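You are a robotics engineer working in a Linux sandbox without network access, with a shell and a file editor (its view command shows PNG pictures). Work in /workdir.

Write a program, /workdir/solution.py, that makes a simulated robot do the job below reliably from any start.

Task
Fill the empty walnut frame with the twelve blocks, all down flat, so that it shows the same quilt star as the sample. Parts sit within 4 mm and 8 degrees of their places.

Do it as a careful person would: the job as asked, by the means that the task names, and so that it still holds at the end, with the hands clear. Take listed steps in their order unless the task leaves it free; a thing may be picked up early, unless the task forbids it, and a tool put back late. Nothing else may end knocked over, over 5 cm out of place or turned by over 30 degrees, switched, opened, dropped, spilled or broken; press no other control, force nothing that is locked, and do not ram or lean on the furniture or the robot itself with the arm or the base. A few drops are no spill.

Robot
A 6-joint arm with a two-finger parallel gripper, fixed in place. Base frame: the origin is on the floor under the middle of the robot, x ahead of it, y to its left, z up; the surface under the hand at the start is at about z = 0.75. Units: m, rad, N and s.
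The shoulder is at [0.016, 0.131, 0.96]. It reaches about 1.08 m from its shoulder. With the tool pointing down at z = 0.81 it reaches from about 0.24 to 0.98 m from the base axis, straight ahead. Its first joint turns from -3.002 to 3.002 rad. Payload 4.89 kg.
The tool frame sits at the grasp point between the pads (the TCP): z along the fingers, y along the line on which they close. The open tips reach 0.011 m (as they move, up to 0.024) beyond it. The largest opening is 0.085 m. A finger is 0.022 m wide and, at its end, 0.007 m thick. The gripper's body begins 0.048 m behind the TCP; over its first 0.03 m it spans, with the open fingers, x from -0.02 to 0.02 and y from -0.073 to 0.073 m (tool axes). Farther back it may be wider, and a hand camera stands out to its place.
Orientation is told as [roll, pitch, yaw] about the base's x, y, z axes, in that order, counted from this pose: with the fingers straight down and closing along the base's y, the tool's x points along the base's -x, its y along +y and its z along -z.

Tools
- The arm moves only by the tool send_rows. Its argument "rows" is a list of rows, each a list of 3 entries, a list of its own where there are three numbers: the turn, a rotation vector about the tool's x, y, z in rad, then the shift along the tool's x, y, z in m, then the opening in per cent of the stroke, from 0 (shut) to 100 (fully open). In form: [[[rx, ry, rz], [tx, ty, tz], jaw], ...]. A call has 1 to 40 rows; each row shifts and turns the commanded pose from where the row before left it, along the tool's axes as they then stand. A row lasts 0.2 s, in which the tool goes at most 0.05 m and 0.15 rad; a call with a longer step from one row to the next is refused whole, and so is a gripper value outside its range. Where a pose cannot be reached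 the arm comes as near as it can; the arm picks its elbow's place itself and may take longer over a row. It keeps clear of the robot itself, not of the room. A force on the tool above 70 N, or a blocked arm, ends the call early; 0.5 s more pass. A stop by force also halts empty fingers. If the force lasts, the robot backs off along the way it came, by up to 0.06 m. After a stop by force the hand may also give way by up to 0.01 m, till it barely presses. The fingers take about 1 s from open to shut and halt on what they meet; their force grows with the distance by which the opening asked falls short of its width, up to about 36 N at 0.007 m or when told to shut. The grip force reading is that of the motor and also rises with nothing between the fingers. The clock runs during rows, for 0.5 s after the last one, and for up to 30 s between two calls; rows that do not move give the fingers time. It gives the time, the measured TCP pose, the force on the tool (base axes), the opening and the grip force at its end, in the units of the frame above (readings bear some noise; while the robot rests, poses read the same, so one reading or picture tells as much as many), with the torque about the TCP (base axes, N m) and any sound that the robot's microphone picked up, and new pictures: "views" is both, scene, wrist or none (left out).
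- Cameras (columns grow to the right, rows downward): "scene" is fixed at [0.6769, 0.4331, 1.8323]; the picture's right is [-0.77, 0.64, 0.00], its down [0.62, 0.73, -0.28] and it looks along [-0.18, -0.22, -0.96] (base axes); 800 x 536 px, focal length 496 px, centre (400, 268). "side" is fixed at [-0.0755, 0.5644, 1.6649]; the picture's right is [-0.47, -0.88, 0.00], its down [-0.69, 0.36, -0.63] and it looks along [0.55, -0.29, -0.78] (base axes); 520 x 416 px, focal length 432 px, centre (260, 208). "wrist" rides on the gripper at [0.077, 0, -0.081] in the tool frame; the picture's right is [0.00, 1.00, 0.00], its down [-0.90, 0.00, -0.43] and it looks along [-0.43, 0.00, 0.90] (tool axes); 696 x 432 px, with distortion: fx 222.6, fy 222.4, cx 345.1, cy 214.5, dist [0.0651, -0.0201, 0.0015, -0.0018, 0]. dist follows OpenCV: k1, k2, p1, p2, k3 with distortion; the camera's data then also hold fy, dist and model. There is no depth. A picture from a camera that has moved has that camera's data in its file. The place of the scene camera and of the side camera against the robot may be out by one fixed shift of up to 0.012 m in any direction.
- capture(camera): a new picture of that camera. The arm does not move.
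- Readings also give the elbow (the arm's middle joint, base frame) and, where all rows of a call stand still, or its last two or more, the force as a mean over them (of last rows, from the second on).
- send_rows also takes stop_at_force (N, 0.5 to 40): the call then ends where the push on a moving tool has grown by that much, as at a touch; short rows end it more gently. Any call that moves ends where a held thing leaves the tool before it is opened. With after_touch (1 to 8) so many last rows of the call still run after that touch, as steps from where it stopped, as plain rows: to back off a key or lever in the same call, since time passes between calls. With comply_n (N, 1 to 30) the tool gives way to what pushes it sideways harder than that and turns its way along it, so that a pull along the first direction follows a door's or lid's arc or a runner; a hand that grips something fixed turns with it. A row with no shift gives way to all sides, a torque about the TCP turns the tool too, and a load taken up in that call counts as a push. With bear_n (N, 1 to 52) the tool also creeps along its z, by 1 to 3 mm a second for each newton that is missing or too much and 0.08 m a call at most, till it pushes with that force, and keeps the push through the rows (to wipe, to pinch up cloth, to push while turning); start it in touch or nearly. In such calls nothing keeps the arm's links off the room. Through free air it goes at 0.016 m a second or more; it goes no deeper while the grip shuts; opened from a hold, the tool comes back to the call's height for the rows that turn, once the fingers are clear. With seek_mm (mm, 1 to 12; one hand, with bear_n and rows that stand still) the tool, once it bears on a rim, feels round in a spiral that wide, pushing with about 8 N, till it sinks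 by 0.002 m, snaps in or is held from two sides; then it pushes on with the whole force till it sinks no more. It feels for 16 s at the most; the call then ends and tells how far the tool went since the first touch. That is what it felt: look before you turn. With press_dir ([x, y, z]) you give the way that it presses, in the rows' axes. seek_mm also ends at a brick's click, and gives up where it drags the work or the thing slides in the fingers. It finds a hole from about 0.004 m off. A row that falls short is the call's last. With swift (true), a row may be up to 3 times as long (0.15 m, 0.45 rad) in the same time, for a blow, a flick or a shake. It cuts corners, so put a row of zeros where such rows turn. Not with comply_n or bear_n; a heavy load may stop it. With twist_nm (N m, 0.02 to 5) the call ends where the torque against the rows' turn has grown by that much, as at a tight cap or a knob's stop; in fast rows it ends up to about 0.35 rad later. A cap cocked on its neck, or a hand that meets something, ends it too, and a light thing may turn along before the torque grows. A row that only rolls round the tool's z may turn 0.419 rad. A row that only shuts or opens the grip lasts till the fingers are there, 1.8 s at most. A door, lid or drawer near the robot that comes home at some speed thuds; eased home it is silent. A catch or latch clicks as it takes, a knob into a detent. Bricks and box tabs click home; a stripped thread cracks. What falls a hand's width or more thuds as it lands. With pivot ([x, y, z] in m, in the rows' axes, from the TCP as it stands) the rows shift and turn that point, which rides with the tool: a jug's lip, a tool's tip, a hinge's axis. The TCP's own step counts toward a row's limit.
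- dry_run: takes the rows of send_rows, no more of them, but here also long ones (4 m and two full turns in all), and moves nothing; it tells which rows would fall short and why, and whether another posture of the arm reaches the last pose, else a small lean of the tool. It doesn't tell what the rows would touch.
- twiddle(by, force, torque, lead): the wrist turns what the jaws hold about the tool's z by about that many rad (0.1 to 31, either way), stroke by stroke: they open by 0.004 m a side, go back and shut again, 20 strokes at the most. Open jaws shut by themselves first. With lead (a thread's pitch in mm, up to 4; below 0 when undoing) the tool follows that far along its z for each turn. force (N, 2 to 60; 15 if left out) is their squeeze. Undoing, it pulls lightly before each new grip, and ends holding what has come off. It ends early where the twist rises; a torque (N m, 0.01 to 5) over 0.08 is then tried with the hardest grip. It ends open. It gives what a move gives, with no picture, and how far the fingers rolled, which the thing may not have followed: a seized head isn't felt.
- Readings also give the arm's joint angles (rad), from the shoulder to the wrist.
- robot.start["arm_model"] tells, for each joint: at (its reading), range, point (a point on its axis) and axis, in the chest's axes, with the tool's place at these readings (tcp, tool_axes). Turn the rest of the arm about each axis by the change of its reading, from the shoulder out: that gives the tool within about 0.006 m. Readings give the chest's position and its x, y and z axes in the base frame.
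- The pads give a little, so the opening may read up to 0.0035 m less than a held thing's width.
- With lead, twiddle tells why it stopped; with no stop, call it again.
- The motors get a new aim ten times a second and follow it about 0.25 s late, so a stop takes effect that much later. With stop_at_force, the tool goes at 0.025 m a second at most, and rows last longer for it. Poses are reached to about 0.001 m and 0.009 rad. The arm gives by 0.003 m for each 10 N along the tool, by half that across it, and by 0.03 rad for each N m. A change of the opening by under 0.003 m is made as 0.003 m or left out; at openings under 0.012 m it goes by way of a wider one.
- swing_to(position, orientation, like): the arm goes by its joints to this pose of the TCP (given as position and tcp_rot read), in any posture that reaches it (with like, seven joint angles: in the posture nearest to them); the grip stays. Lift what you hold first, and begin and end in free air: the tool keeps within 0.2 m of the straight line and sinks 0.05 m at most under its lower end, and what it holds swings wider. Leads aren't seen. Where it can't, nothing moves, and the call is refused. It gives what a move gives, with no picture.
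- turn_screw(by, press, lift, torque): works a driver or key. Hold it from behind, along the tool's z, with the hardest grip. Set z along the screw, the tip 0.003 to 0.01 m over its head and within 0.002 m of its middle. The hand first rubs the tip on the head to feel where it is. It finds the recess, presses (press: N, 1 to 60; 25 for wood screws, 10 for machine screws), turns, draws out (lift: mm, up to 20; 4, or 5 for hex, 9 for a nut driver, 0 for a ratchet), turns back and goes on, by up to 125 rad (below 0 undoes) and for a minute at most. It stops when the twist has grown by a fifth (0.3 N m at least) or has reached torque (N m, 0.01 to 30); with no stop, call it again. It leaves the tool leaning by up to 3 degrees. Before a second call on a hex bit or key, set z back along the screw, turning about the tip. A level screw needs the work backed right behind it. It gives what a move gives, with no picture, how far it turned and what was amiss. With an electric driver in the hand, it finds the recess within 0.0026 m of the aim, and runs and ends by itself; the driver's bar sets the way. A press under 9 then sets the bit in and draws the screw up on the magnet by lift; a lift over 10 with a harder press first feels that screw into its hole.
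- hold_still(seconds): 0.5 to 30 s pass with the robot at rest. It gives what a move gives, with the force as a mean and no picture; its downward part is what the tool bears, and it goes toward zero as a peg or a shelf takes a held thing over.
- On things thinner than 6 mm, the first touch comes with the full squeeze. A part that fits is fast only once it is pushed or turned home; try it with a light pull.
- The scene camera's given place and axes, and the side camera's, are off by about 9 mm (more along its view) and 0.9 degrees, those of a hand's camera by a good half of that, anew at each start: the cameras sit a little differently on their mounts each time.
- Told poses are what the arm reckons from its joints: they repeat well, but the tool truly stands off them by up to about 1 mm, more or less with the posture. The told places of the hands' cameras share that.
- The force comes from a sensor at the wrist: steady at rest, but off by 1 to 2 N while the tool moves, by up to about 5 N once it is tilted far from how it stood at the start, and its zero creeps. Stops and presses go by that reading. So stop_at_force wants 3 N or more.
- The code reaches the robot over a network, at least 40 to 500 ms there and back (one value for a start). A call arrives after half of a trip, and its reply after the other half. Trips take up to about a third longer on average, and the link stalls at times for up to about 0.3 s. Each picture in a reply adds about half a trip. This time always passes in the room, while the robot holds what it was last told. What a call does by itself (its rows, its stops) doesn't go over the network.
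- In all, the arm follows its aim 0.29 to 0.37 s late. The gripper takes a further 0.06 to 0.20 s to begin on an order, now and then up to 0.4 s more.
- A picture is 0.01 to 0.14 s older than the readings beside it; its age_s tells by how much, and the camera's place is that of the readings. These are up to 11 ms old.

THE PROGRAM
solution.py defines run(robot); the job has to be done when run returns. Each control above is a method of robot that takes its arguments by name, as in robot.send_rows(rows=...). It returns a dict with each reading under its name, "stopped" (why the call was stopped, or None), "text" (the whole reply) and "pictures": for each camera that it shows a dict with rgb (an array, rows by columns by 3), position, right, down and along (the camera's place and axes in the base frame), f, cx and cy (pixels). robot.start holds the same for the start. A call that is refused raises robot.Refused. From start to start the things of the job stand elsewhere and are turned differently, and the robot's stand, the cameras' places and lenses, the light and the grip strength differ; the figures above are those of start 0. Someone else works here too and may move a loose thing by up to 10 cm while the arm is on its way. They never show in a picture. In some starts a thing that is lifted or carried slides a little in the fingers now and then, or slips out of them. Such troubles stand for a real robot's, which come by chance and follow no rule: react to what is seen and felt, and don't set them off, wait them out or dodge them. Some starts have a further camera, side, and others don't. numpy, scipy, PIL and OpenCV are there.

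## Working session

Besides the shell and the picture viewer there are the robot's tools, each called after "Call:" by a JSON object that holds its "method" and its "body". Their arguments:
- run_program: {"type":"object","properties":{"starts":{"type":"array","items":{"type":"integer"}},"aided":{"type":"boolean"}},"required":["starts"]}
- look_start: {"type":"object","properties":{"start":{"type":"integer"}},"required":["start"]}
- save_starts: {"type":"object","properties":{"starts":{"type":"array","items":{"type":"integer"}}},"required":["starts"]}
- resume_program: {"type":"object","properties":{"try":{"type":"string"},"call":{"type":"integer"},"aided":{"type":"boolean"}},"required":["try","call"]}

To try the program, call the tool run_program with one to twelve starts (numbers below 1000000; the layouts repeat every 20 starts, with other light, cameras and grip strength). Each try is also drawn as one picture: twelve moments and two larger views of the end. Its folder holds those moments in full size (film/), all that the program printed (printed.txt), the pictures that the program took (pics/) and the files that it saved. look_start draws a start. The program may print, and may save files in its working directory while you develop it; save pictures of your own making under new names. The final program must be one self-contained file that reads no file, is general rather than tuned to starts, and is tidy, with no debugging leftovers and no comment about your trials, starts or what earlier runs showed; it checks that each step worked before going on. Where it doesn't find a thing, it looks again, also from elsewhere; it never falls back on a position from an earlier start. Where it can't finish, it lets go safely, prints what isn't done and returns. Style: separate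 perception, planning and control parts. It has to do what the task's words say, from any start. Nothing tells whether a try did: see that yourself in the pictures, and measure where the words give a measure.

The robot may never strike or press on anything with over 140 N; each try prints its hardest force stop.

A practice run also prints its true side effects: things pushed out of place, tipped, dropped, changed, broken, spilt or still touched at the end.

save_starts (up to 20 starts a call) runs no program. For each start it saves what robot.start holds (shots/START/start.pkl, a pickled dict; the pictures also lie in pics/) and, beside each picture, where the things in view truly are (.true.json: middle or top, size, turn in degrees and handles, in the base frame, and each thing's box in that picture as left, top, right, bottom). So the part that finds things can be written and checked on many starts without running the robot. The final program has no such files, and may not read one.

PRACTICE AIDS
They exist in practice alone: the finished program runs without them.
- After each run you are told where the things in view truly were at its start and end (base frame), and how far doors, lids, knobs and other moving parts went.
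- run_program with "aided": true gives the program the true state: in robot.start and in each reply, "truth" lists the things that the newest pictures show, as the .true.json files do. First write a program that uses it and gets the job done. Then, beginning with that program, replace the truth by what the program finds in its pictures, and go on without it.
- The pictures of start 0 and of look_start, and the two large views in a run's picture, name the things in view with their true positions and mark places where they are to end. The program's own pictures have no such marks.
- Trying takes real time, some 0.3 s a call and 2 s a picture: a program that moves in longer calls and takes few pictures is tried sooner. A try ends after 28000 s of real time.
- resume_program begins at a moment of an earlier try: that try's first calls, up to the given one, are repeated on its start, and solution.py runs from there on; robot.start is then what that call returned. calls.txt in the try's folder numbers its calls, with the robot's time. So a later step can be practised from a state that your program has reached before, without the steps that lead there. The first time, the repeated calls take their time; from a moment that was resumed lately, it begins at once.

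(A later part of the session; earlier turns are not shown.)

```bash
cd /workdir; ls; ls src dev runs; cat dev/build.sh; cat src/a_head.py src/b_view.py
```

```text
dev
pics
runs
shots
solution.py
src
start0
dev:
build.sh
c.png
col.py
common.py
crop.py
d.png
mont.py
mounts.pkl
ms0.png
ms1.png
ms2.png
ms3.png
ms4.png
mw0.png
mw1.png
mw2.png
mw3.png
mw4.png
rect.py
sol.py
t_blocks.py
t_cal.py
t_dims.py
t_paint.py
t_sample.py

runs:
002_start0
003_start1
004_start12
004_start13
004_start15
004_start16
004_start18
004_start19
004_start2
004_start27
004_start28
004_start3
004_start4
004_start5

src:
a_head.py
b_view.py
c_frame.py
d_block.py
e_star.py
cd /workdir; cat src/[a-z]_*.py > dev/sol.py
"""Fill the walnut frame with the twelve blocks so that it shows the sample's quilt star.

The file has five parts: shapes, perception, planning, control and the job itself.
Lengths are in metres and angles in radians, in the robot's base frame unless stated.
"""
from dataclasses import dataclass, field, replace
from functools import cached_property, lru_cache
from itertools import product

import cv2
import numpy as np
from scipy.optimize import least_squares
from scipy.spatial.transform import Rotation

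# ======================================================================================
# Shapes
# ======================================================================================

TABLE_Z = 0.75
BLOCK_HALF = np.array([0.017, 0.017, 0.011])
BEVEL = 0.0012
FRAME_HALF, POCKET_HALF, HUB_HALF, DISC_RADIUS = 0.082, 0.0705, 0.0345, 0.029
FRAME_HEIGHT, FLOOR_HEIGHT = 0.020, 0.012
CELL = 0.035
PAINTS = ("yellow", "red", "teal", "white")
SEARCH_EXTENT = (0.33, 0.62)
QUARTER = np.pi / 2
UP = np.array([0.0, 0.0, 1.0])
TOOL_DOWN = np.diag([-1.0, 1.0, -1.0])


def wrap(angle, period=2 * np.pi):
    return (angle + period / 2) % period - period / 2


def turn(axis, angle):
    """Rotation matrices about the x, y or z axis (0, 1, 2) for one angle or many."""
    vector = np.asarray(angle, float)[..., None] * np.eye(3)[axis]
    return Rotation.from_rotvec(vector).as_matrix()


def ramp(value, low, high):
    """-1 at `low`, +1 at `high`, linear between them and constant beyond."""
    return np.clip(2 * (value - low) / (high - low) - 1, -1, 1)


def lattice(*axes):
    return np.stack(np.meshgrid(*axes, indexing="ij"), -1).reshape(-1, len(axes))


@dataclass
class Box:
    """A cuboid by its middle, its axes (columns) and its half sizes."""
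    centre: np.ndarray
    axes: np.ndarray
    half: np.ndarray

    @property
    def yaw(self):
        return np.arctan2(self.axes[1, 0], self.axes[0, 0])

    def to_world(self, points):
        return np.asarray(points) @ self.axes.T + self.centre

    def to_local(self, points):
        return (np.asarray(points) - self.centre) @ self.axes

    def corners(self, margin=0.0):
        return self.to_world(lattice(*[(-1, 1)] * 3) * (self.half + margin))

    def distance(self, points):
        """Distance of points from the surface, negative inside."""
        over = np.abs(self.to_local(points)) - self.half
        return np.linalg.norm(np.maximum(over, 0), axis=-1) + np.minimum(over.max(-1), 0)

    def hides(self, points, eye, margin=0.0):
        """Which of the points have this box between themselves and the eye."""
        origin = self.to_local(eye)
        ray = self.to_local(points) - origin + 1e-12
        a, b = (-self.half - margin - origin) / ray, (self.half + margin - origin) / ray
        enter, leave = np.minimum(a, b).max(-1), np.maximum(a, b).min(-1)
        return (enter < leave) & (enter < 1) & (leave > 0)


@dataclass
class Block(Box):
    """A star point block has its colour where x + y > 0 and is white elsewhere."""
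    colour: str = "yellow"


def frame_box(x, y, yaw):
    return Box(np.array([x, y, TABLE_Z + FRAME_HEIGHT / 2]), turn(2, yaw),
               np.array([FRAME_HALF, FRAME_HALF, FRAME_HEIGHT / 2]))


@dataclass
class Pose:
    """A tool pose. The yaw is not wrapped, as it tells how far the wrist is wound."""
    position: np.ndarray
    yaw: float = 0.0
    pitch: float = 0.0
    roll: float = 0.0

    @cached_property
    def axes(self):
        return Rotation.from_euler("xyz", [self.roll, self.pitch, self.yaw]).as_matrix() @ TOOL_DOWN

    @property
    def vector(self):
        return np.r_[self.position, self.yaw, self.pitch, self.roll]

    def shifted(self, shift):
        return replace(self, position=self.position + shift)

    def towards(self, other, share):
        vector = self.vector + share * (other.vector - self.vector)
        return Pose(vector[:3], *vector[3:])


def finger_reach(opening):
    """How far the fingertips stand beyond the TCP."""
    return np.interp(opening, [0, 0.034, 0.047, 0.065, 0.085], [0.0239, 0.0232, 0.0219, 0.018, 0.011])


def hand_boxes(opening):
    """Pads, knuckles, links and body of the gripper in the tool frame."""
    tip, side = finger_reach(opening), opening / 2
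    spans = [(0.011, side, side + 0.008, tip - 0.022, tip),
             (0.014, side, side + 0.016, tip - 0.045, tip - 0.022),
             (0.020, side - 0.003, side + 0.033, tip - 0.060, tip - 0.045),
             (0.020, min(side, 0.02) - 0.008, 0.073, -0.085, tip - 0.060)]
    boxes = [Box(np.array([0, sign * (y0 + y1) / 2, (z0 + z1) / 2]), np.eye(3),
                 np.array([x, (y1 - y0) / 2, (z1 - z0) / 2]))
             for x, y0, y1, z0, z1 in spans for sign in (-1, 1)]
    return boxes + [Box(np.array([0, 0, -0.11]), np.eye(3), np.array([0.036, 0.04, 0.045]))]


def carried(box, pose):
    """A box given in the tool frame, in the base frame."""
    return replace(box, centre=pose.position + pose.axes @ box.centre, axes=pose.axes @ box.axes)


# ======================================================================================
# Perception
# ======================================================================================

class View:
    """A picture with its camera; `mount` (shift, turn) corrects the camera's told place."""

    def __init__(self, picture, tool=None, opening=None, mount=np.zeros(6)):
        self.rgb = np.asarray(picture["rgb"])
        self.told_eye = np.array(picture["position"], float)
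        told_axes = np.array([picture["right"], picture["down"], picture["along"]], float).T
        self.told_axes = Rotation.from_matrix(told_axes).as_matrix()
        self.focal = np.array([picture["f"], picture.get("fy", picture["f"])])
        self.middle = np.array([picture["cx"], picture["cy"]])
        self.distortion = picture.get("dist", np.zeros(5))
        self.tool, self.opening = tool, opening
        self.set_mount(mount)

    def set_mount(self, mount):
        self.eye = self.told_eye + self.told_axes @ mount[:3]
        self.axes = self.told_axes @ Rotation.from_rotvec(mount[3:]).as_matrix()
        self.__dict__.pop("usable", None)

    def project(self, points):
        """Pixels of points; those beyond the lens's field land far outside the picture."""
        local = (points - self.eye) @ self.axes
        depth = np.maximum(local[..., 2], 1e-3)
        x, y = local[..., 0] / depth, local[..., 1] / depth
        k1, k2, p1, p2, k3 = self.distortion
        r2 = np.minimum(x * x + y * y, 3.5)
        gain = 1 + r2 * (k1 + r2 * (k2 + r2 * k3))
        u = x * gain + 2 * p1 * x * y + p2 * (r2 + 2 * x * x)
        v = y * gain + 2 * p2 * x * y + p1 * (r2 + 2 * y * y)
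        return np.stack([u, v], -1) * self.focal + self.middle

    def point_at(self, pixel, height):
        """Where a pixel's ray meets the level plane at that height."""
        flat = cv2.undistortPoints(((np.array(pixel, float) - self.middle) / self.focal)[None, None],
                                   np.eye(3), np.array(self.distortion, float))[0, 0]
        ray = self.axes @ np.r_[flat, 1]
        return self.eye + ray * (height - self.eye[2]) / min(ray[2], -1e-3)

    def outline(self, boxes, margin):
        """Mask of the pixels that the boxes cover."""
        mask = np.zeros(self.rgb.shape[:2], np.uint8)
        for box in boxes:
            pixels = np.clip(self.project(box.corners(margin)), -4000, 4000)
            cv2.fillConvexPoly(mask, cv2.convexHull(pixels.round().astype(np.int32)), 1)
        return mask > 0

    @cached_property
    def usable(self):
        """1 where the picture shows the room, 0 on the hand and in the squeezed corners."""
        rows, columns = np.indices(self.rgb.shape[:2])
        radius = np.hypot(columns - self.middle[0], rows - self.middle[1]) / self.focal[0]
        mask = radius < 1.68
        if self.tool is not None:
            mask &= ~self.outline([carried(box, self.tool) for box in hand_boxes(self.opening)], 0.001)
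        return mask.astype(np.float32)

    @cached_property
    def image(self):
        return self.rgb.astype(np.float32)

    @cached_property
    def tones(self):
        """Log brightness, yellowness and redness; shade hardly changes the last two."""
        red, green, blue = np.log(cv2.GaussianBlur(self.image, (0, 0), 0.8) + 4).transpose(2, 0, 1)
        return (red + green) / 2, (red + green) / 2 - blue, red - green

    @cached_property
    def wood_tones(self):
        """Brightness and yellowness of the bare table around each pixel, and its redness."""
        light, yellowness, redness = self.tones
        woody = (self.usable > 0) & (yellowness > 0.3) & (np.abs(redness - 0.22) < 0.16)
        woody &= light > np.percentile(light, 75) - 0.7

        def around(tone, scale):
            usual = np.median(tone[woody]) if woody.any() else np.median(tone)
            small = np.clip(np.where(woody, tone, usual)[::4, ::4] * scale, 0, 255).astype(np.uint8)
            return cv2.resize(cv2.medianBlur(small, 45), tone.shape[::-1]).astype(np.float32) / scale

        return around(light, 44), around(yellowness, 160), around(redness, 300)

    @cached_property
    def paint(self):
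        """Per pixel, in the order of PAINTS: +1 for surely that paint, -1 for surely not."""
        light, yellowness, redness = self.tones
        wood_light, wood_yellowness, wood_redness = self.wood_tones
        light, redness = light - wood_light, redness - wood_redness
        share = yellowness / np.maximum(wood_yellowness, 0.1)
        green_over_blue = yellowness - self.tones[2] / 2
        yellow = np.minimum.reduce([ramp(share, 1.05, 1.35), ramp(np.abs(redness), 0.3, 0.15), ramp(light, -1.3, -1)])
        red_over_green = 2 * np.exp(light) * np.sinh(self.tones[2] / 2)
        red = np.minimum(np.maximum(ramp(redness, 0.3, 0.6), ramp(red_over_green, 0.25, 0.45)),
                         ramp(green_over_blue, 0.4, 0.2))
        teal = np.minimum(ramp(redness, -0.3, -0.6), ramp(np.abs(green_over_blue), 0.5, 0.3))
        white = np.minimum.reduce([ramp(share, 0.8, 0.5), ramp(np.abs(redness + 0.15), 0.35, 0.2),
                                   ramp(light, -0.8, -0.45)])
        return (np.dstack([yellow, red, teal, white]) * self.usable[..., None]).astype(np.float32)

    @cached_property
    def warm(self):
        """Like the yellow paint's map, but only meant to tell it from walnut and other paints."""
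        light, yellowness, redness = (tone - wood for tone, wood in zip(self.tones, self.wood_tones))
        share = 1 + yellowness / np.maximum(self.wood_tones[1], 0.1)
        warm = np.minimum.reduce([ramp(share, 0.5, 0.85), ramp(np.abs(redness), 0.35, 0.2), ramp(light, -0.8, -0.5)])
        return (warm * self.usable).astype(np.float32)

    @cached_property
    def bare(self):
        """1 where the picture shows bare wood, so that nothing stands along that ray."""
        light, yellowness, redness = (tone - wood for tone, wood in zip(self.tones, self.wood_tones))
        share = 1 + yellowness / np.maximum(self.wood_tones[1], 0.1)
        wood = (share > 0.7) & (np.abs(redness) < 0.14) & (light > -0.65)
        return cv2.erode((wood * self.usable).astype(np.float32), np.ones((3, 3)))

    @cached_property
    def grain(self):
        """Per pixel, the direction across the edge there as (cos, sin) of twice its angle."""
        logs = np.log(cv2.GaussianBlur(self.image, (0, 0), 0.8) + 20)
        dx, dy = (cv2.Sobel(logs, -1, *order, scale=1 / 8) for order in ((1, 0), (0, 1)))
        xx, yy, xy = (dx * dx).mean(-1), (dy * dy).mean(-1), (dx * dy).mean(-1)
        power = xx + yy
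        floor = 0.018 ** 2 + 2 * np.median(power) + 0.5 * cv2.dilate(power, np.ones((3, 3)))
        field = np.dstack([xx - yy, 2 * xy]) * (1.5 * self.usable / (power + floor))[..., None]
        return cv2.GaussianBlur(field.astype(np.float32), (0, 0), 0.8)


def pick(image, pixels):
    """Interpolated values of an image at pixels (..., 2); 0 outside it."""
    flat = np.asarray(pixels, np.float32).reshape(-1, 2)
    count = len(flat)
    flat = np.concatenate([flat, np.zeros((1024 - count % 1024, 2), np.float32)])
    values = cv2.remap(image, flat.reshape(-1, 1024, 2), None, cv2.INTER_LINEAR)
    return values.reshape(-1, *image.shape[2:])[:count].reshape(pixels.shape[:-1] + image.shape[2:])


@dataclass
class Edges:
    """Points of a model (its own frame) with the picture's edges found for them."""
    points: np.ndarray
    pixels: np.ndarray
    normals: np.ndarray
    weights: np.ndarray

    def misses(self, view, box):
        return ((view.project(box.to_world(self.points)) - self.pixels) * self.normals).sum(-1)


def find_edges(view, box, points, tangents, reach, darker=None):
    """Search `reach` pixels to either side of a model's edge points for the picture's edge.

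    With `darker` (a direction in the model for each point) only edges count
    at which the brightness falls that way.
    """
    world = box.to_world(points)
    pixels = view.project(world)
    along = view.project(world + 1e-3 * tangents @ box.axes.T) - pixels
    along /= np.linalg.norm(along, axis=-1, keepdims=True)
    normals = along[:, ::-1] * [1, -1]
    steps = np.arange(-reach - 1.5, reach + 1.6, 0.5)
    lines = pixels[:, None] + steps[:, None] * normals[:, None]
    strips = lines[:, :, None] + np.arange(-2, 3)[:, None] * along[:, None, None]
    profile = pick(view.image, strips).mean(2)
    slope = (profile[:, 4:] + profile[:, 3:-1] - profile[:, 1:-3] - profile[:, :-4]) / 3
    if darker is None:
        strength = np.linalg.norm(slope, axis=-1) / np.sqrt(3)
    else:
        way = view.project(world + 1e-3 * darker @ box.axes.T) - pixels
        strength = -slope[..., :2].mean(-1) * np.sign((way * normals).sum(-1))[:, None]
    steps = steps[3:-3]
    before, here, after = strength[:, :-2], strength[:, 1:-1], strength[:, 2:]
    merit = np.where((here >= before) & (here > after), here, 0) / (1 + (steps / reach) ** 2)
    best = (np.arange(len(points)), merit.argmax(1))
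    bend = np.minimum(before[best] - 2 * here[best] + after[best], -1e-6)
    offset = steps[best[1]] + np.clip(0.25 * (before[best] - after[best]) / bend, -0.5, 0.5)
    weights = np.clip((here[best] - 2) / 8, 0, 1) * (merit[best] > 0)
    return Edges(points, pixels + offset[:, None] * normals, normals, weights)


def robust_fit(residuals, start, scale):
    return least_squares(residuals, start, loss="cauchy", f_scale=scale, x_scale=1e-3,
                         diff_step=None, max_nfev=25).x
```

```bash
cd /workdir; cat src/c_frame.py src/d_block.py
```

```text
# ---- the frame -----------------------------------------------------------------------

def square_ring(half, count=10):
    side = np.stack([np.full(count, half), np.linspace(-half, half, count, endpoint=False), np.zeros(count)], -1)
    return np.concatenate([side @ quarter.T for quarter in turn(2, QUARTER * np.arange(4))])


def spot_frame(view):
    """How well the best place matches, and that frame: a pale disc in a dark hub and rim."""
    step, top = 0.003, TABLE_Z + FRAME_HEIGHT
    places = lattice(np.arange(0.15, 1.15, step), np.arange(-0.7, 1.0, step), [top])
    pixels = view.project(places).reshape(len(np.unique(places[:, 0])), -1, 2)
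    light = np.where(pick(view.usable, pixels) > 0.99, pick(view.tones[0], pixels), np.median(view.tones[0]))
    radius = np.hypot(*(np.indices((25, 25)) - 12)) * step
    disc, ring = radius < DISC_RADIUS - 0.002, np.abs(radius - HUB_HALF + 0.001) < 0.0025
    contrast = cv2.filter2D(light, -1, (disc / disc.sum() - ring / ring.sum()).astype(np.float32))
    peaks = np.flatnonzero(contrast == cv2.dilate(contrast, np.ones((15, 15))))
    yaws = np.radians(np.arange(-45, 45, 2))

    def light_on(points):
        pixels = view.project(points)
        seen = pick(view.usable, pixels) > 0.99
        return np.where(seen, pick(view.tones[0], pixels), np.nan)

    best = (0.0, None)
    for peak in peaks[np.argsort(-contrast.flat[peaks])[:30]]:
        rim, outside = (light_on(places[peak] + square_ring(FRAME_HALF + d) @ turn(2, -yaws))
                        for d in (-0.005, 0.007))
        darker = np.nan_to_num(np.clip(outside - rim, -0.8, 0.8)).mean(1)
        paler = np.nan_to_num(np.clip(light.flat[peak] - rim, -0.8, 0.5)).mean(1)
        match = np.cbrt(np.clip(contrast.flat[peak], 0, 0.7) * np.maximum(darker, 0) * np.maximum(paler, 0))
        if match.max() > best[0]:
            best = (match.max(), frame_box(*places[peak, :2], yaws[match.argmax()]))
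    return best


def frame_edges(view, frame, hiders, reach):
    """The disc's rim and the frame's outline as found in a view."""
    top = FRAME_HEIGHT / 2
    angles = np.linspace(0, 2 * np.pi, 48, endpoint=False)
    outward = np.stack([np.cos(angles), np.sin(angles), 0 * angles], -1)
    points, darker, trust = [outward * DISC_RADIUS + top * UP], [outward], [np.ones(len(angles))]
    eye = frame.to_local(view.eye)
    spots = np.linspace(-0.076, 0.076, 24)[:, None]
    for side in turn(2, QUARTER * np.arange(4)):
        wall_shows = eye @ side[:, 0] > FRAME_HALF
        points.append(side[:, 0] * FRAME_HALF + spots * side[:, 1] + (-top if wall_shows else top) * UP)
        darker.append(np.tile(-side[:, 0], (len(spots), 1)))
        trust.append(np.full(len(spots), 0.3 if wall_shows else 1.0))
    points, darker, trust = np.concatenate(points), np.concatenate(darker), np.concatenate(trust)
    clear = np.ones(len(points), bool)
    for shift in (-0.003, 0.003):
        clear &= pick(view.usable, view.project(frame.to_world(points + shift * darker))) > 0.99
    for box in hiders:
        clear &= ~box.hides(frame.to_world(points), view.eye, 0.002)
    edges = find_edges(view, frame, points[clear], np.cross(UP, darker[clear]), reach, darker[clear])
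    edges.weights *= trust[clear]
    return edges


def fit_frame(view, frame, hiders=lambda frame: (), reaches=(8, 4, 2)):
    """The frame's place from its edges in one view, and the share of them that agree."""
    for reach in reaches:
        edges = frame_edges(view, frame, hiders(frame), reach)
        if (edges.weights > 0).sum() < 30:
            return frame, 0.0
        frame = frame_box(*robust_fit(lambda p: edges.weights * edges.misses(view, frame_box(*p)),
                                      [*frame.centre[:2], frame.yaw], reach / 4))
    agree = (np.abs(edges.misses(view, frame)) < 1.2) & (edges.weights > 0)
    return frame, agree.mean()


def calibrate(views, frames):
    """The hand camera's mount that makes views of the frame agree, and each view's miss."""
    def unpack(p):
        for view in views:
            view.set_mount(p[:6])
        return frame_box(*p[6:])

    def residuals(p):
        frame = unpack(p)
        misses = [e.weights * e.misses(view, frame) for view, e in zip(views, found)]
        return np.concatenate(misses + [p[:3] / 0.02, p[3:6] / 0.04])

    middle = np.median([frame.centre for frame in frames], axis=0)
    p = np.r_[np.zeros(6), middle[:2], frames[0].yaw]
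    frames = [frame_box(*f.centre[:2], p[8] + wrap(f.yaw - p[8], QUARTER)) for f in frames]
    for reach in (6, 4, 2, 2):
        found = [frame_edges(view, frame, (), reach) for view, frame in zip(views, frames)]
        p = robust_fit(residuals, p, reach / 4)
        frames = [unpack(p)] * len(views)
    agree = [np.mean((np.abs(e.misses(view, frames[0])) < 1.2) & (e.weights > 0)) if len(e.points) else 0
             for view, e in zip(views, found)]
    return p[:6], frames[0], np.array(agree)


# ---- the blocks ----------------------------------------------------------------------

@lru_cache
def block_faces(spacing):
    """Sample points on a block's faces, their normals, and whether they bear its colour."""
    points, normals = [], []
    for axis, sign in product(range(3), (-1, 1)):
        counts = np.round(2 * BLOCK_HALF / spacing).astype(int)
        ticks = [(np.arange(n) + 0.5) * 2 * half / n - half for n, half in zip(counts, BLOCK_HALF)]
        ticks[axis] = [sign * BLOCK_HALF[axis]]
        points.append(lattice(*ticks))
        normals.append(np.tile(sign * np.eye(3)[axis], (len(points[-1]), 1)))
    points, normals = np.concatenate(points), np.concatenate(normals)
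    off_seam = np.abs(points[:, 0] + points[:, 1]) > 1e-4
    return points[off_seam], normals[off_seam], (points[:, 0] + points[:, 1] > 0)[off_seam]


@lru_cache
def block_lines(two_tone):
    """Sample points on a block's edges and seams, their tangents and the faces that meet there."""
    unit, rows = np.eye(3), []
    shares = np.linspace(-0.8, 0.8, 6)
    for along in range(3):
        a, b = (along + 1) % 3, (along + 2) % 3
        for sign_a, sign_b, share in product((-1, 1), (-1, 1), shares):
            point = (sign_a * unit[a] + sign_b * unit[b]) * (BLOCK_HALF - BEVEL / 3)
            rows.append((point + share * unit[along] * BLOCK_HALF, unit[along], sign_a * unit[a], sign_b * unit[b]))
    for sign, share in product((-1, 1), shares) if two_tone else ():
        rows.append((np.array([share, -share, sign]) * BLOCK_HALF, np.array([0.7, -0.7, 0]), sign * UP, sign * UP))
    return [np.array(column) for column in zip(*rows)]


def paint_match(view, colour, centres, axes, spacing=0.0043, swell=0.0):
    """For many poses: the summed paint agreement and the seen and whole area, in block faces."""
    points, normals, coloured = block_faces(spacing)
    points = points * (1 + swell / BLOCK_HALF)
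    sight = np.einsum("ni,nij->nj", view.eye - centres, axes)
    sight /= np.linalg.norm(sight, axis=1, keepdims=True)
    area = np.maximum(sight @ normals.T, 0) * (spacing / (2 * BLOCK_HALF[0])) ** 2
    facing = area.any(0)
    pixels = view.project(centres[:, None] + points[facing] @ axes.transpose(0, 2, 1))
    paint, area = pick(view.paint, pixels), area[:, facing]
    white = PAINTS.index("yellow" if colour == "yellow" else "white")
    value = np.where(coloured[facing], paint[..., PAINTS.index(colour)], paint[..., white])
    return (area * value).sum(1), (area * pick(view.usable, pixels)).sum(1), area.sum(1)


def edge_match(view, colour, centres, axes):
    """For many poses: how well the picture's edges run along the block's, 0 to about 1."""
    points, tangents, first, second = block_lines(colour != "yellow")
    sight = np.einsum("ni,nij->nj", view.eye - centres, axes)[:, None] - points
    shows_first, shows_second = (sight * first).sum(-1) > 0, (sight * second).sum(-1) > 0
    crease = shows_first & shows_second & (first != second).any(1)
    weight = (shows_first | shows_second) * np.where(crease, 0.4, 1.0)
    pixels, ahead = (view.project(centres[:, None] + p @ axes.transpose(0, 2, 1))
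                     for p in (points, points + 1e-3 * tangents))
    du, dv = np.moveaxis(ahead - pixels, -1, 0)
    length = np.hypot(du, dv) + 1e-9
    grain = pick(view.grain, pixels)
    value = (grain[..., 0] * (dv * dv - du * du) - grain[..., 1] * 2 * du * dv) / length ** 2
    return (weight * length * value).sum(1) / (weight * length).sum(1)


def block_match(views, colour, centres, axes):
    return np.mean([paint_match(view, colour, centres, axes)[0] / 1.4 + edge_match(view, colour, centres, axes)
                    for view in views], axis=0)


def climb(score, start, spread, rounds, count, shrink=0.65):
    """Maximise a score of many parameter rows by ever narrower random search."""
    random = np.random.default_rng(0)
    best, spread = np.array(start, float), np.array(spread, float)
    for _ in range(rounds):
        trials = best + spread * random.normal(size=(count, len(best))) * (np.arange(count) > 0)[:, None]
        values = score(trials)
        best, spread = trials[values.argmax()], spread * shrink
    return best, values.max()


def views_of(point, views, count=3):
    """The nearest views that show the surroundings of a point."""
    around = point + lattice(*[(-0.012, 0.012)] * 3)
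    showing = [view for view in views if pick(view.usable, view.project(around)).mean() > 0.6]
    return sorted(showing, key=lambda view: np.linalg.norm(view.eye - point))[:count]


def fit_flat_block(views, colour, near, radius=0.015):
    """The block lying flat with its middle near a point, at that point's height."""
    def poses(rows):
        return np.c_[rows[:, :2], np.full(len(rows), near[2])], turn(2, rows[:, 2])

    offsets = np.linspace(-radius, radius, 7)
    yaws = np.arange(0, QUARTER, 0.27) if colour == "yellow" else np.arange(0, 2 * np.pi, 0.4)
    rows = lattice(near[0] + offsets, near[1] + offsets, yaws)
    rough = sum(paint_match(view, colour, *poses(rows), spacing=0.0068)[0] for view in views[:2])
    starts = [rows[rough.argmax()]]
    if colour == "yellow":
        starts = [starts[0] + [0, 0, extra] for extra in (-0.5, 0, 0.5)]

    def score(trials):
        return block_match(views, colour, *poses(trials))

    row = max((climb(score, start, (0.003, 0.003, 0.15), 3, 50) for start in starts), key=lambda r: r[1])[0]
    centres, axes = poses(climb(score, row, (0.001, 0.001, 0.06), 4, 40)[0][None])
    return Block(centres[0], axes[0], BLOCK_HALF, colour)


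def block_evidence(view, block):
    """Paint agreement, its excess over the surroundings, and edge agreement, where it is seen."""
    pose = block.centre[None], block.axes[None]
    inside, seen, whole = (value[0] for value in paint_match(view, block.colour, *pose))
    swollen, swollen_seen, _ = (value[0] for value in paint_match(view, block.colour, *pose, swell=0.008))
    inside /= max(seen, 0.05)
    around = (swollen / max(swollen_seen, 0.05) - 0.4 * inside) / 0.6
    return np.array([inside, inside - around, edge_match(view, block.colour, *pose)[0] * whole / max(seen, 0.05)])


def paint_spots(view, colour, middle, extent):
    """Places around a point where a block's worth of that paint stands out."""
    step, height = 0.003, TABLE_Z + 1.5 * BLOCK_HALF[2]
    x, y = (middle[i] + np.arange(-extent[i], extent[i], step) for i in (0, 1))
    places = lattice(x, y, [height])
    paint = pick(view.paint, view.project(places))[:, PAINTS.index(colour)].reshape(len(x), len(y))
    seen = pick(view.usable, view.project(places)).reshape(paint.shape)
    share = (paint + seen) / 2
    contrast = cv2.GaussianBlur(share, (0, 0), 0.008 / step) - cv2.GaussianBlur(share, (0, 0), 0.03 / step)
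    peaks = np.flatnonzero((contrast == cv2.dilate(contrast, np.ones((9, 9)))) & (contrast > 0.15))
    return [(contrast.flat[peak], places[peak]) for peak in peaks]


def is_sure(views, block):
    """Whether the views bear out a block in that pose."""
    inside, excess, edges = np.mean([block_evidence(view, block) for view in views], axis=0)
    least = 0.2 if block.colour != "yellow" else -0.3
    return inside > least and edges > 0.2 and excess + 2 * edges > 1.65


def find_flat_blocks(views, colour, middle, taken):
    """Blocks of a colour flat on the table, the surest first; none in the `taken` boxes."""
    spots = [spot for view in views for spot in paint_spots(view, colour, middle, SEARCH_EXTENT)]
    tried, found = [], []
    for _, place in sorted(spots, key=lambda spot: -spot[0]):
        place = np.r_[place[:2], TABLE_Z + BLOCK_HALF[2]]
        near = views_of(place, views)
        if not near or any(np.linalg.norm(place - other) < 0.018 for other in tried):
            continue
        if any(box.distance(place) < 0.006 for box in [*taken, *(block for _, block in found)]):
            continue
        tried.append(place)
        block = fit_flat_block(near, colour, place)
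        if is_sure(near, block) and all(box.distance(block.centre) > 0.012 for box in taken):
            _, excess, edges = np.mean([block_evidence(view, block) for view in near], axis=0)
            found.append((excess + 2 * edges + 0.3 * min(len(near), 2), block))
    blocks = []
    for _, block in sorted(found, key=lambda item: -item[0]):
        if all(np.linalg.norm(block.centre - other.centre) > 0.028 for other in blocks):
            blocks.append(block)
    return blocks


def held_edges(view, block, reach):
    """The outline of a held block's front, the back edge of its top, and its seam."""
    axes = block.axes.T @ view.tool.axes
    front = np.eye(3)[np.abs(axes[:, 0]).argmax()] * np.sign(axes[np.abs(axes[:, 0]).argmax(), 0])
    up = -np.eye(3)[np.abs(axes[:, 2]).argmax()] * np.sign(axes[np.abs(axes[:, 2]).argmax(), 2])
    side = np.cross(up, front)
    lines = [((front - up) * BLOCK_HALF, side, 0.75, 9),
             ((up - front) * BLOCK_HALF + front * BEVEL, side, 0.6, 7),
             ((front + side) * BLOCK_HALF, up, 0.6, 4),
             ((front - side) * BLOCK_HALF, up, 0.6, 4)]
    if block.colour != "yellow":
        lines.append((up * BLOCK_HALF, np.array([1.0, -1.0, 0.0]), 0.65, 9))
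    points = np.concatenate([middle + np.linspace(-span, span, count)[:, None] * tangent * BLOCK_HALF
                             for middle, tangent, span, count in lines])
    tangents = np.concatenate([np.tile(tangent, (count, 1)) for _, tangent, _, count in lines])
    return find_edges(view, block, points, tangents, reach)


def fit_held_block(view, expected):
    """The block between the fingers, or None, and whether it has slid from where it was taken."""
    tool = view.tool.axes

    def poses(rows):
        spin = Rotation.from_rotvec(rows[:, 3:] * tool[:, 1]).as_matrix()
        return expected.centre + rows[:, :3] @ tool.T, spin @ expected.axes

    def block_for(row):
        centres, axes = poses(row[None])
        return replace(expected, centre=centres[0], axes=axes[0])

    def score(rows):
        return block_match([view], expected.colour, *poses(rows))

    def refine(row, firmness):
        for reach in (3, 2):
            edges = held_edges(view, block_for(row), reach)
            row = robust_fit(lambda p: np.r_[edges.weights * edges.misses(view, block_for(p)), p * firmness],
                             row, 0.5)
        return row, np.sum(edges.weights * np.exp(-(edges.misses(view, block_for(row)) / 0.7) ** 2)) / len(edges.points)

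    firm, firm_fit = refine(climb(score, np.zeros(4), (0.001, 0.0004, 0, 0), 4, 30)[0], [100, 100, 900, 60])
    loose, loose_fit = refine(climb(score, firm, (0.004, 0.0004, 0.004, 0.15), 9, 120, 0.7)[0], [30, 100, 30, 1])
    gain = np.diff(score(np.array([firm, loose])))[0]
    slid = gain > 0.12 or (loose_fit > firm_fit + 0.15 and gain > -0.03)
    row, fit = (loose, loose_fit) if slid else (firm, firm_fit)
    seen = fit > 0.3 and block_evidence(view, block_for(row))[0] > -0.2
    return (block_for(row) if seen else None), slid
```

```bash
cd /workdir; cat src/e_star.py; cat dev/common.py dev/t_cal.py; cat solution.py
```

```text
# ---- the star ------------------------------------------------------------------------

CELLS = [cell for cell in product((-1.5, -0.5, 0.5, 1.5), repeat=2) if 1.5 in np.abs(cell)]
DESIGNS = [("yellow", 0)] + list(product(("red", "teal"), range(4)))


def design_match(view, centres, axes):
    """For many poses of a star's face: each cell's agreement with each design, and its share seen."""
    spots = lattice(*[np.linspace(-0.0135, 0.0135, 6)] * 2, [0.0])
    points = (np.c_[CELLS, np.zeros(len(CELLS))][:, None] * CELL + spots).reshape(-1, 3)
    pixels = view.project(centres[:, None] + points @ axes.transpose(0, 2, 1))
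    pixels = pixels.reshape(len(centres), len(CELLS), len(spots), 2)
    paint = pick(view.paint, pixels)
    side = np.sign(np.round(turn(2, QUARTER * np.arange(4)) @ [1, 1, 0] @ spots.T, 6)).T
    coloured, white = (side > 0) / np.abs(side).sum(0), (side < 0) / np.abs(side).sum(0)
    matches = [pick(view.warm, pixels).mean(-1, keepdims=True)]
    matches += [paint[..., PAINTS.index(colour)] @ coloured + paint[..., 3] @ white for colour in ("red", "teal")]
    return np.concatenate(matches, -1), pick(view.usable, pixels).mean(-1)


def spot_sample(views, frame):
    """The place above the table, away from the frame, where red and teal crowd most."""
    step = 0.006
    x, y = np.arange(0.2, 1.2, step), np.arange(-0.7, 1.2, step)
    places = lattice(x, y, [TABLE_Z + 0.09])
    crowd = np.zeros((len(x), len(y)))
    for view in views:
        pixels = view.project(places).reshape(len(x), len(y), 2)
        shares = cv2.GaussianBlur(np.maximum(pick(view.paint, pixels)[..., 1:], 0), (0, 0), 0.03 / step)
        crowd += np.cbrt(shares.min(-1) ** 2 * shares[..., 2])
    crowd = np.where(frame.distance(places) > 0.1, crowd.ravel(), 0)
    return places[crowd.argmax()]


def read_sample(views, near):
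    """The sample's face as a flat box and its designs by cell, or None if it can't be read.

    The face's x axis points up its slope and its z axis out of it.
    """
    def poses(rows):
        return rows[:, :3], turn(2, rows[:, 3]) @ turn(1, -rows[:, 4])

    def score(rows, looks):
        centres, axes = poses(rows)
        return sum(design_match(view, centres, axes)[0][..., 1:].max(-1).clip(0).sum(-1) ** 2
                   * (((view.eye - centres) * axes[..., 2]).sum(-1) > 0) for view in looks)

    random = np.random.default_rng(0)
    heading = np.arctan2(*(near - views[0].eye)[1::-1])
    rows = np.r_[near, heading, 0.8] + random.uniform(-1, 1, (5000, 5)) * [0.045, 0.045, 0.04, 1.2, 0.6]
    rough = np.concatenate([score(part, views[:1]) for part in np.split(rows, 10)])
    fits = [climb(lambda r: score(r, views), row, (0.008, 0.008, 0.008, 0.12, 0.12), 9, 80, 0.78)
            for row in rows[np.argsort(-rough)[:5]]]
    centres, axes = poses(max(fits, key=lambda fit: fit[1])[0][None])
    matches, seen = zip(*(design_match(view, centres, axes) for view in views))
    match = np.sum(matches, axis=0)[0] / np.maximum(np.sum(seen, axis=0)[0], 0.5)[:, None]
    star = {}
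    for cell, row in zip(CELLS, match):
        second, best = np.sort(row[1:])[-2:]
        if best > 0.45 and best > second + 0.15:
            star[cell] = DESIGNS[1 + row[1:].argmax()]
        elif best < 0.2 and row[0] > -0.5:
            star[cell] = DESIGNS[0]
    if sorted(colour for colour, _ in star.values()) != sorted(PAINTS[:3] * 4):
        return None
    return Box(centres[0], axes[0], np.array([FRAME_HALF, FRAME_HALF, 0.0])), star


def sample_boxes(face):
    """The room taken by the sample: its board, the foot under it and the prop behind it."""
    board = Box(face.to_world([0, 0, -0.017]), face.axes, face.half + 0.017 * UP)
    level = turn(2, face.yaw)
    depth = (board.corners() @ level)[:, 0]
    middle, half = board.centre @ level, np.ptp(depth) / 2
    height = board.centre[2] - TABLE_Z
    foot = Box(level @ [middle[0] - 0.005, middle[1], TABLE_Z + 0.012], level, np.array([half + 0.01, FRAME_HALF, 0.012]))
    prop = Box(level @ [middle[0] + half / 2, middle[1], TABLE_Z + height / 2], level,
               np.array([half / 2, 0.06, height / 2]))
    return [board, foot, prop]


def seated(frame, cell, design):
    """The block of that design as it lies when it is down in its cell."""
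    centre = [cell[0] * CELL, cell[1] * CELL, FLOOR_HEIGHT - FRAME_HEIGHT / 2 + BLOCK_HALF[2]]
    return Block(frame.to_world(centre), frame.axes @ turn(2, design[1] * QUARTER), BLOCK_HALF, design[0])


def cell_agreement(views, frame, star):
    """For each cell of the frame, how well it shows its design (-1 to 1); NaN where unseen."""
    face = frame.to_world((FLOOR_HEIGHT - FRAME_HEIGHT / 2 + 2 * BLOCK_HALF[2]) * UP)
    matches, seen = zip(*(design_match(view, face[None], frame.axes[None]) for view in views))
    match, seen = np.sum(matches, axis=0)[0], np.sum(seen, axis=0)[0]
    return {cell: match[i, DESIGNS.index(star[cell])] / seen[i] if seen[i] > 0.6 else np.nan
            for i, cell in enumerate(CELLS)}
import pickle, numpy as np, cv2, glob, json, sys
sys.path.insert(0,'/workdir')
def load(s,run='004'): return pickle.load(open(f'/workdir/runs/{run}_start{s}/log.pkl','rb'))
def pics(s,tags=None,run='004'): return [(t,l) for t,l,_,_ in load(s,run) if 'wrist' in l.get('pictures',{}) and (tags is None or t in tags)]
def grid(L,n,name='c',scale=1):
    L=[cv2.resize(x,None,fx=scale,fy=scale,interpolation=cv2.INTER_CUBIC if scale>1 else cv2.INTER_AREA) if scale!=1 else x for x in L]
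    h=max(x.shape[0] for x in L);w=max(x.shape[1] for x in L)
    L=[np.pad(x if x.ndim==3 else np.dstack([x]*3),((0,h-x.shape[0]),(0,w-x.shape[1]),(0,0))) for x in L]
    while len(L)%n: L.append(np.zeros_like(L[0]))
    cv2.imwrite(f'/workdir/dev/{name}.png',np.vstack([np.hstack(L[i:i+n]) for i in range(0,len(L),n)])[...,::-1])
from common import *
import os; os.system('sh /workdir/dev/build.sh')
from sol import *
import sol,time
def mk(l,mount=np.zeros(6)):
    r=l['tcp_rot']; return View(l['pictures']['wrist'],Pose(np.array(l['position']),r[2],r[1],r[0]),l['gripper_width'],mount)
S=[2,3,4,5,12,13,15,16,18,19,27,28]
if __name__=='__main__':
  M={}
  for s in S:
    V=[mk(l) for t,l in pics(s,['cal'])]
    t0=time.time()
    F=[spot_frame(v) for v in V]
    t1=time.time()
    G=[fit_frame(v,f[1]) for v,f in zip(V,F)]
    m,fr,ag=calibrate(V,[g[0] for g in G])
    tr=[[x for x in l['truth'] if x['name']=='walnut frame'][0] for t,l in pics(s,['cal'])]
    print(s,np.round([f[0] for f in F],2),np.round([g[1] for g in G],2),ag.round(2),(m*1e3).round(1),((fr.centre-tr[-1]['centre'])*1e3).round(1),round(np.degrees(wrap(fr.yaw-np.radians(tr[-1]['yaw']),QUARTER)),2),round(t1-t0,1),round(time.time()-t1,1))
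    print('    per view',[((fit_frame(v,fr,reaches=(2,2))[0].centre-fr.centre)[:2]*1e3).round(2).tolist() for v in V])
    M[s]=(m,fr)
  pickle.dump({s:(m,f.centre,f.yaw) for s,(m,f) in M.items()},open('mounts.pkl','wb'))
import numpy as np, pickle
from scipy.spatial.transform import Rotation as Rot
R0=np.diag([-1.,1,-1])
def ori(yaw,pitch=0,roll=0): return Rot.from_euler('z',yaw).as_matrix()@Rot.from_euler('xy',[roll,pitch]).as_matrix()@R0
class Arm:
    def __init__(s,robot):
        s.r=robot; s.last=robot.start; s.jaw=100; s.log=[]
        s.p=np.array(s.last['position']); s.R=Rot.from_euler('xyz',s.last['tcp_rot']).as_matrix()@R0
    def move(s,p,R=None,jaw=None,step=0.04,hold=0,tag='',**kw):
        if jaw is not None: s.jaw=jaw
        p=np.array(p,float); R=s.R if R is None else R
        rv=Rot.from_matrix(s.R.T@R).as_rotvec(); d=p-s.p
        n=int(max(1,np.ceil(np.linalg.norm(d)/step),np.ceil(np.linalg.norm(rv)/0.14)))
        rows=[];Rc=s.R
        for i in range(n):
            rows.append([list(map(float,rv/n)),list(map(float,Rc.T@d/n)),s.jaw]); Rc=Rc@Rot.from_rotvec(rv/n).as_matrix()
        rows+=[[[0,0,0],[0,0,0],s.jaw]]*hold
        s.last=l=s.r.send_rows(rows=rows,**kw)
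        s.p,s.R=p,R
        Rm=Rot.from_euler('xyz',l['tcp_rot']).as_matrix()@R0
        s.log.append((tag,l,p,R))
        if np.abs(np.array(l['position'])-p).max()>0.0012: print(tag,np.round((np.array(l['position'])-p)*1e3,1),l['stopped'])
        return l
def run(robot):
    a=Arm(robot)
    a.log.append(('start',robot.start,a.p,a.R))
    th=robot.start['truth']
    c=np.array([t for t in th if t['name']=='walnut frame'][0]['centre'][:2])
    def P(x,y,z): return [c[0]+x,c[1]+y,z]
    def look(tag,p,R): a.move(p,R,views='wrist',hold=2,tag=tag)
    look('cal',P(0.03,0,0.98),ori(0))
    for yaw,pitch,z in ((1.5,0,0.875),(0,0,0.85),(-1.5,0,0.875),(0,0.4,0.89),(0,-0.35,0.89)):
        r=0.045+0.13*np.tan(pitch)
        look('cal',P(r*np.cos(yaw),r*np.sin(yaw),z),ori(yaw,pitch))
    for y in (-0.28,0,0.22):
        look('survey',P(0.0,y,0.97),ori(0))
    th=a.last['truth']
    ys=[t for t in th if t['name']=='corner block'][:2]+[t for t in th if t['name']=='star point block'][:1]
    a.jaw=55
    for b in ys:
        yaw=(np.radians(b['yaw'])+np.pi/4)%(np.pi/2)-np.pi/4
        x,y=b['centre'][:2]
        a.move([x,y,0.95],ori(yaw))
        look('close',[x+0.02*np.cos(yaw),y+0.02*np.sin(yaw),0.85],ori(yaw))
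        a.move([x,y,0.95],ori(yaw))
    pickle.dump(a.log,open('log.pkl','wb'))
```

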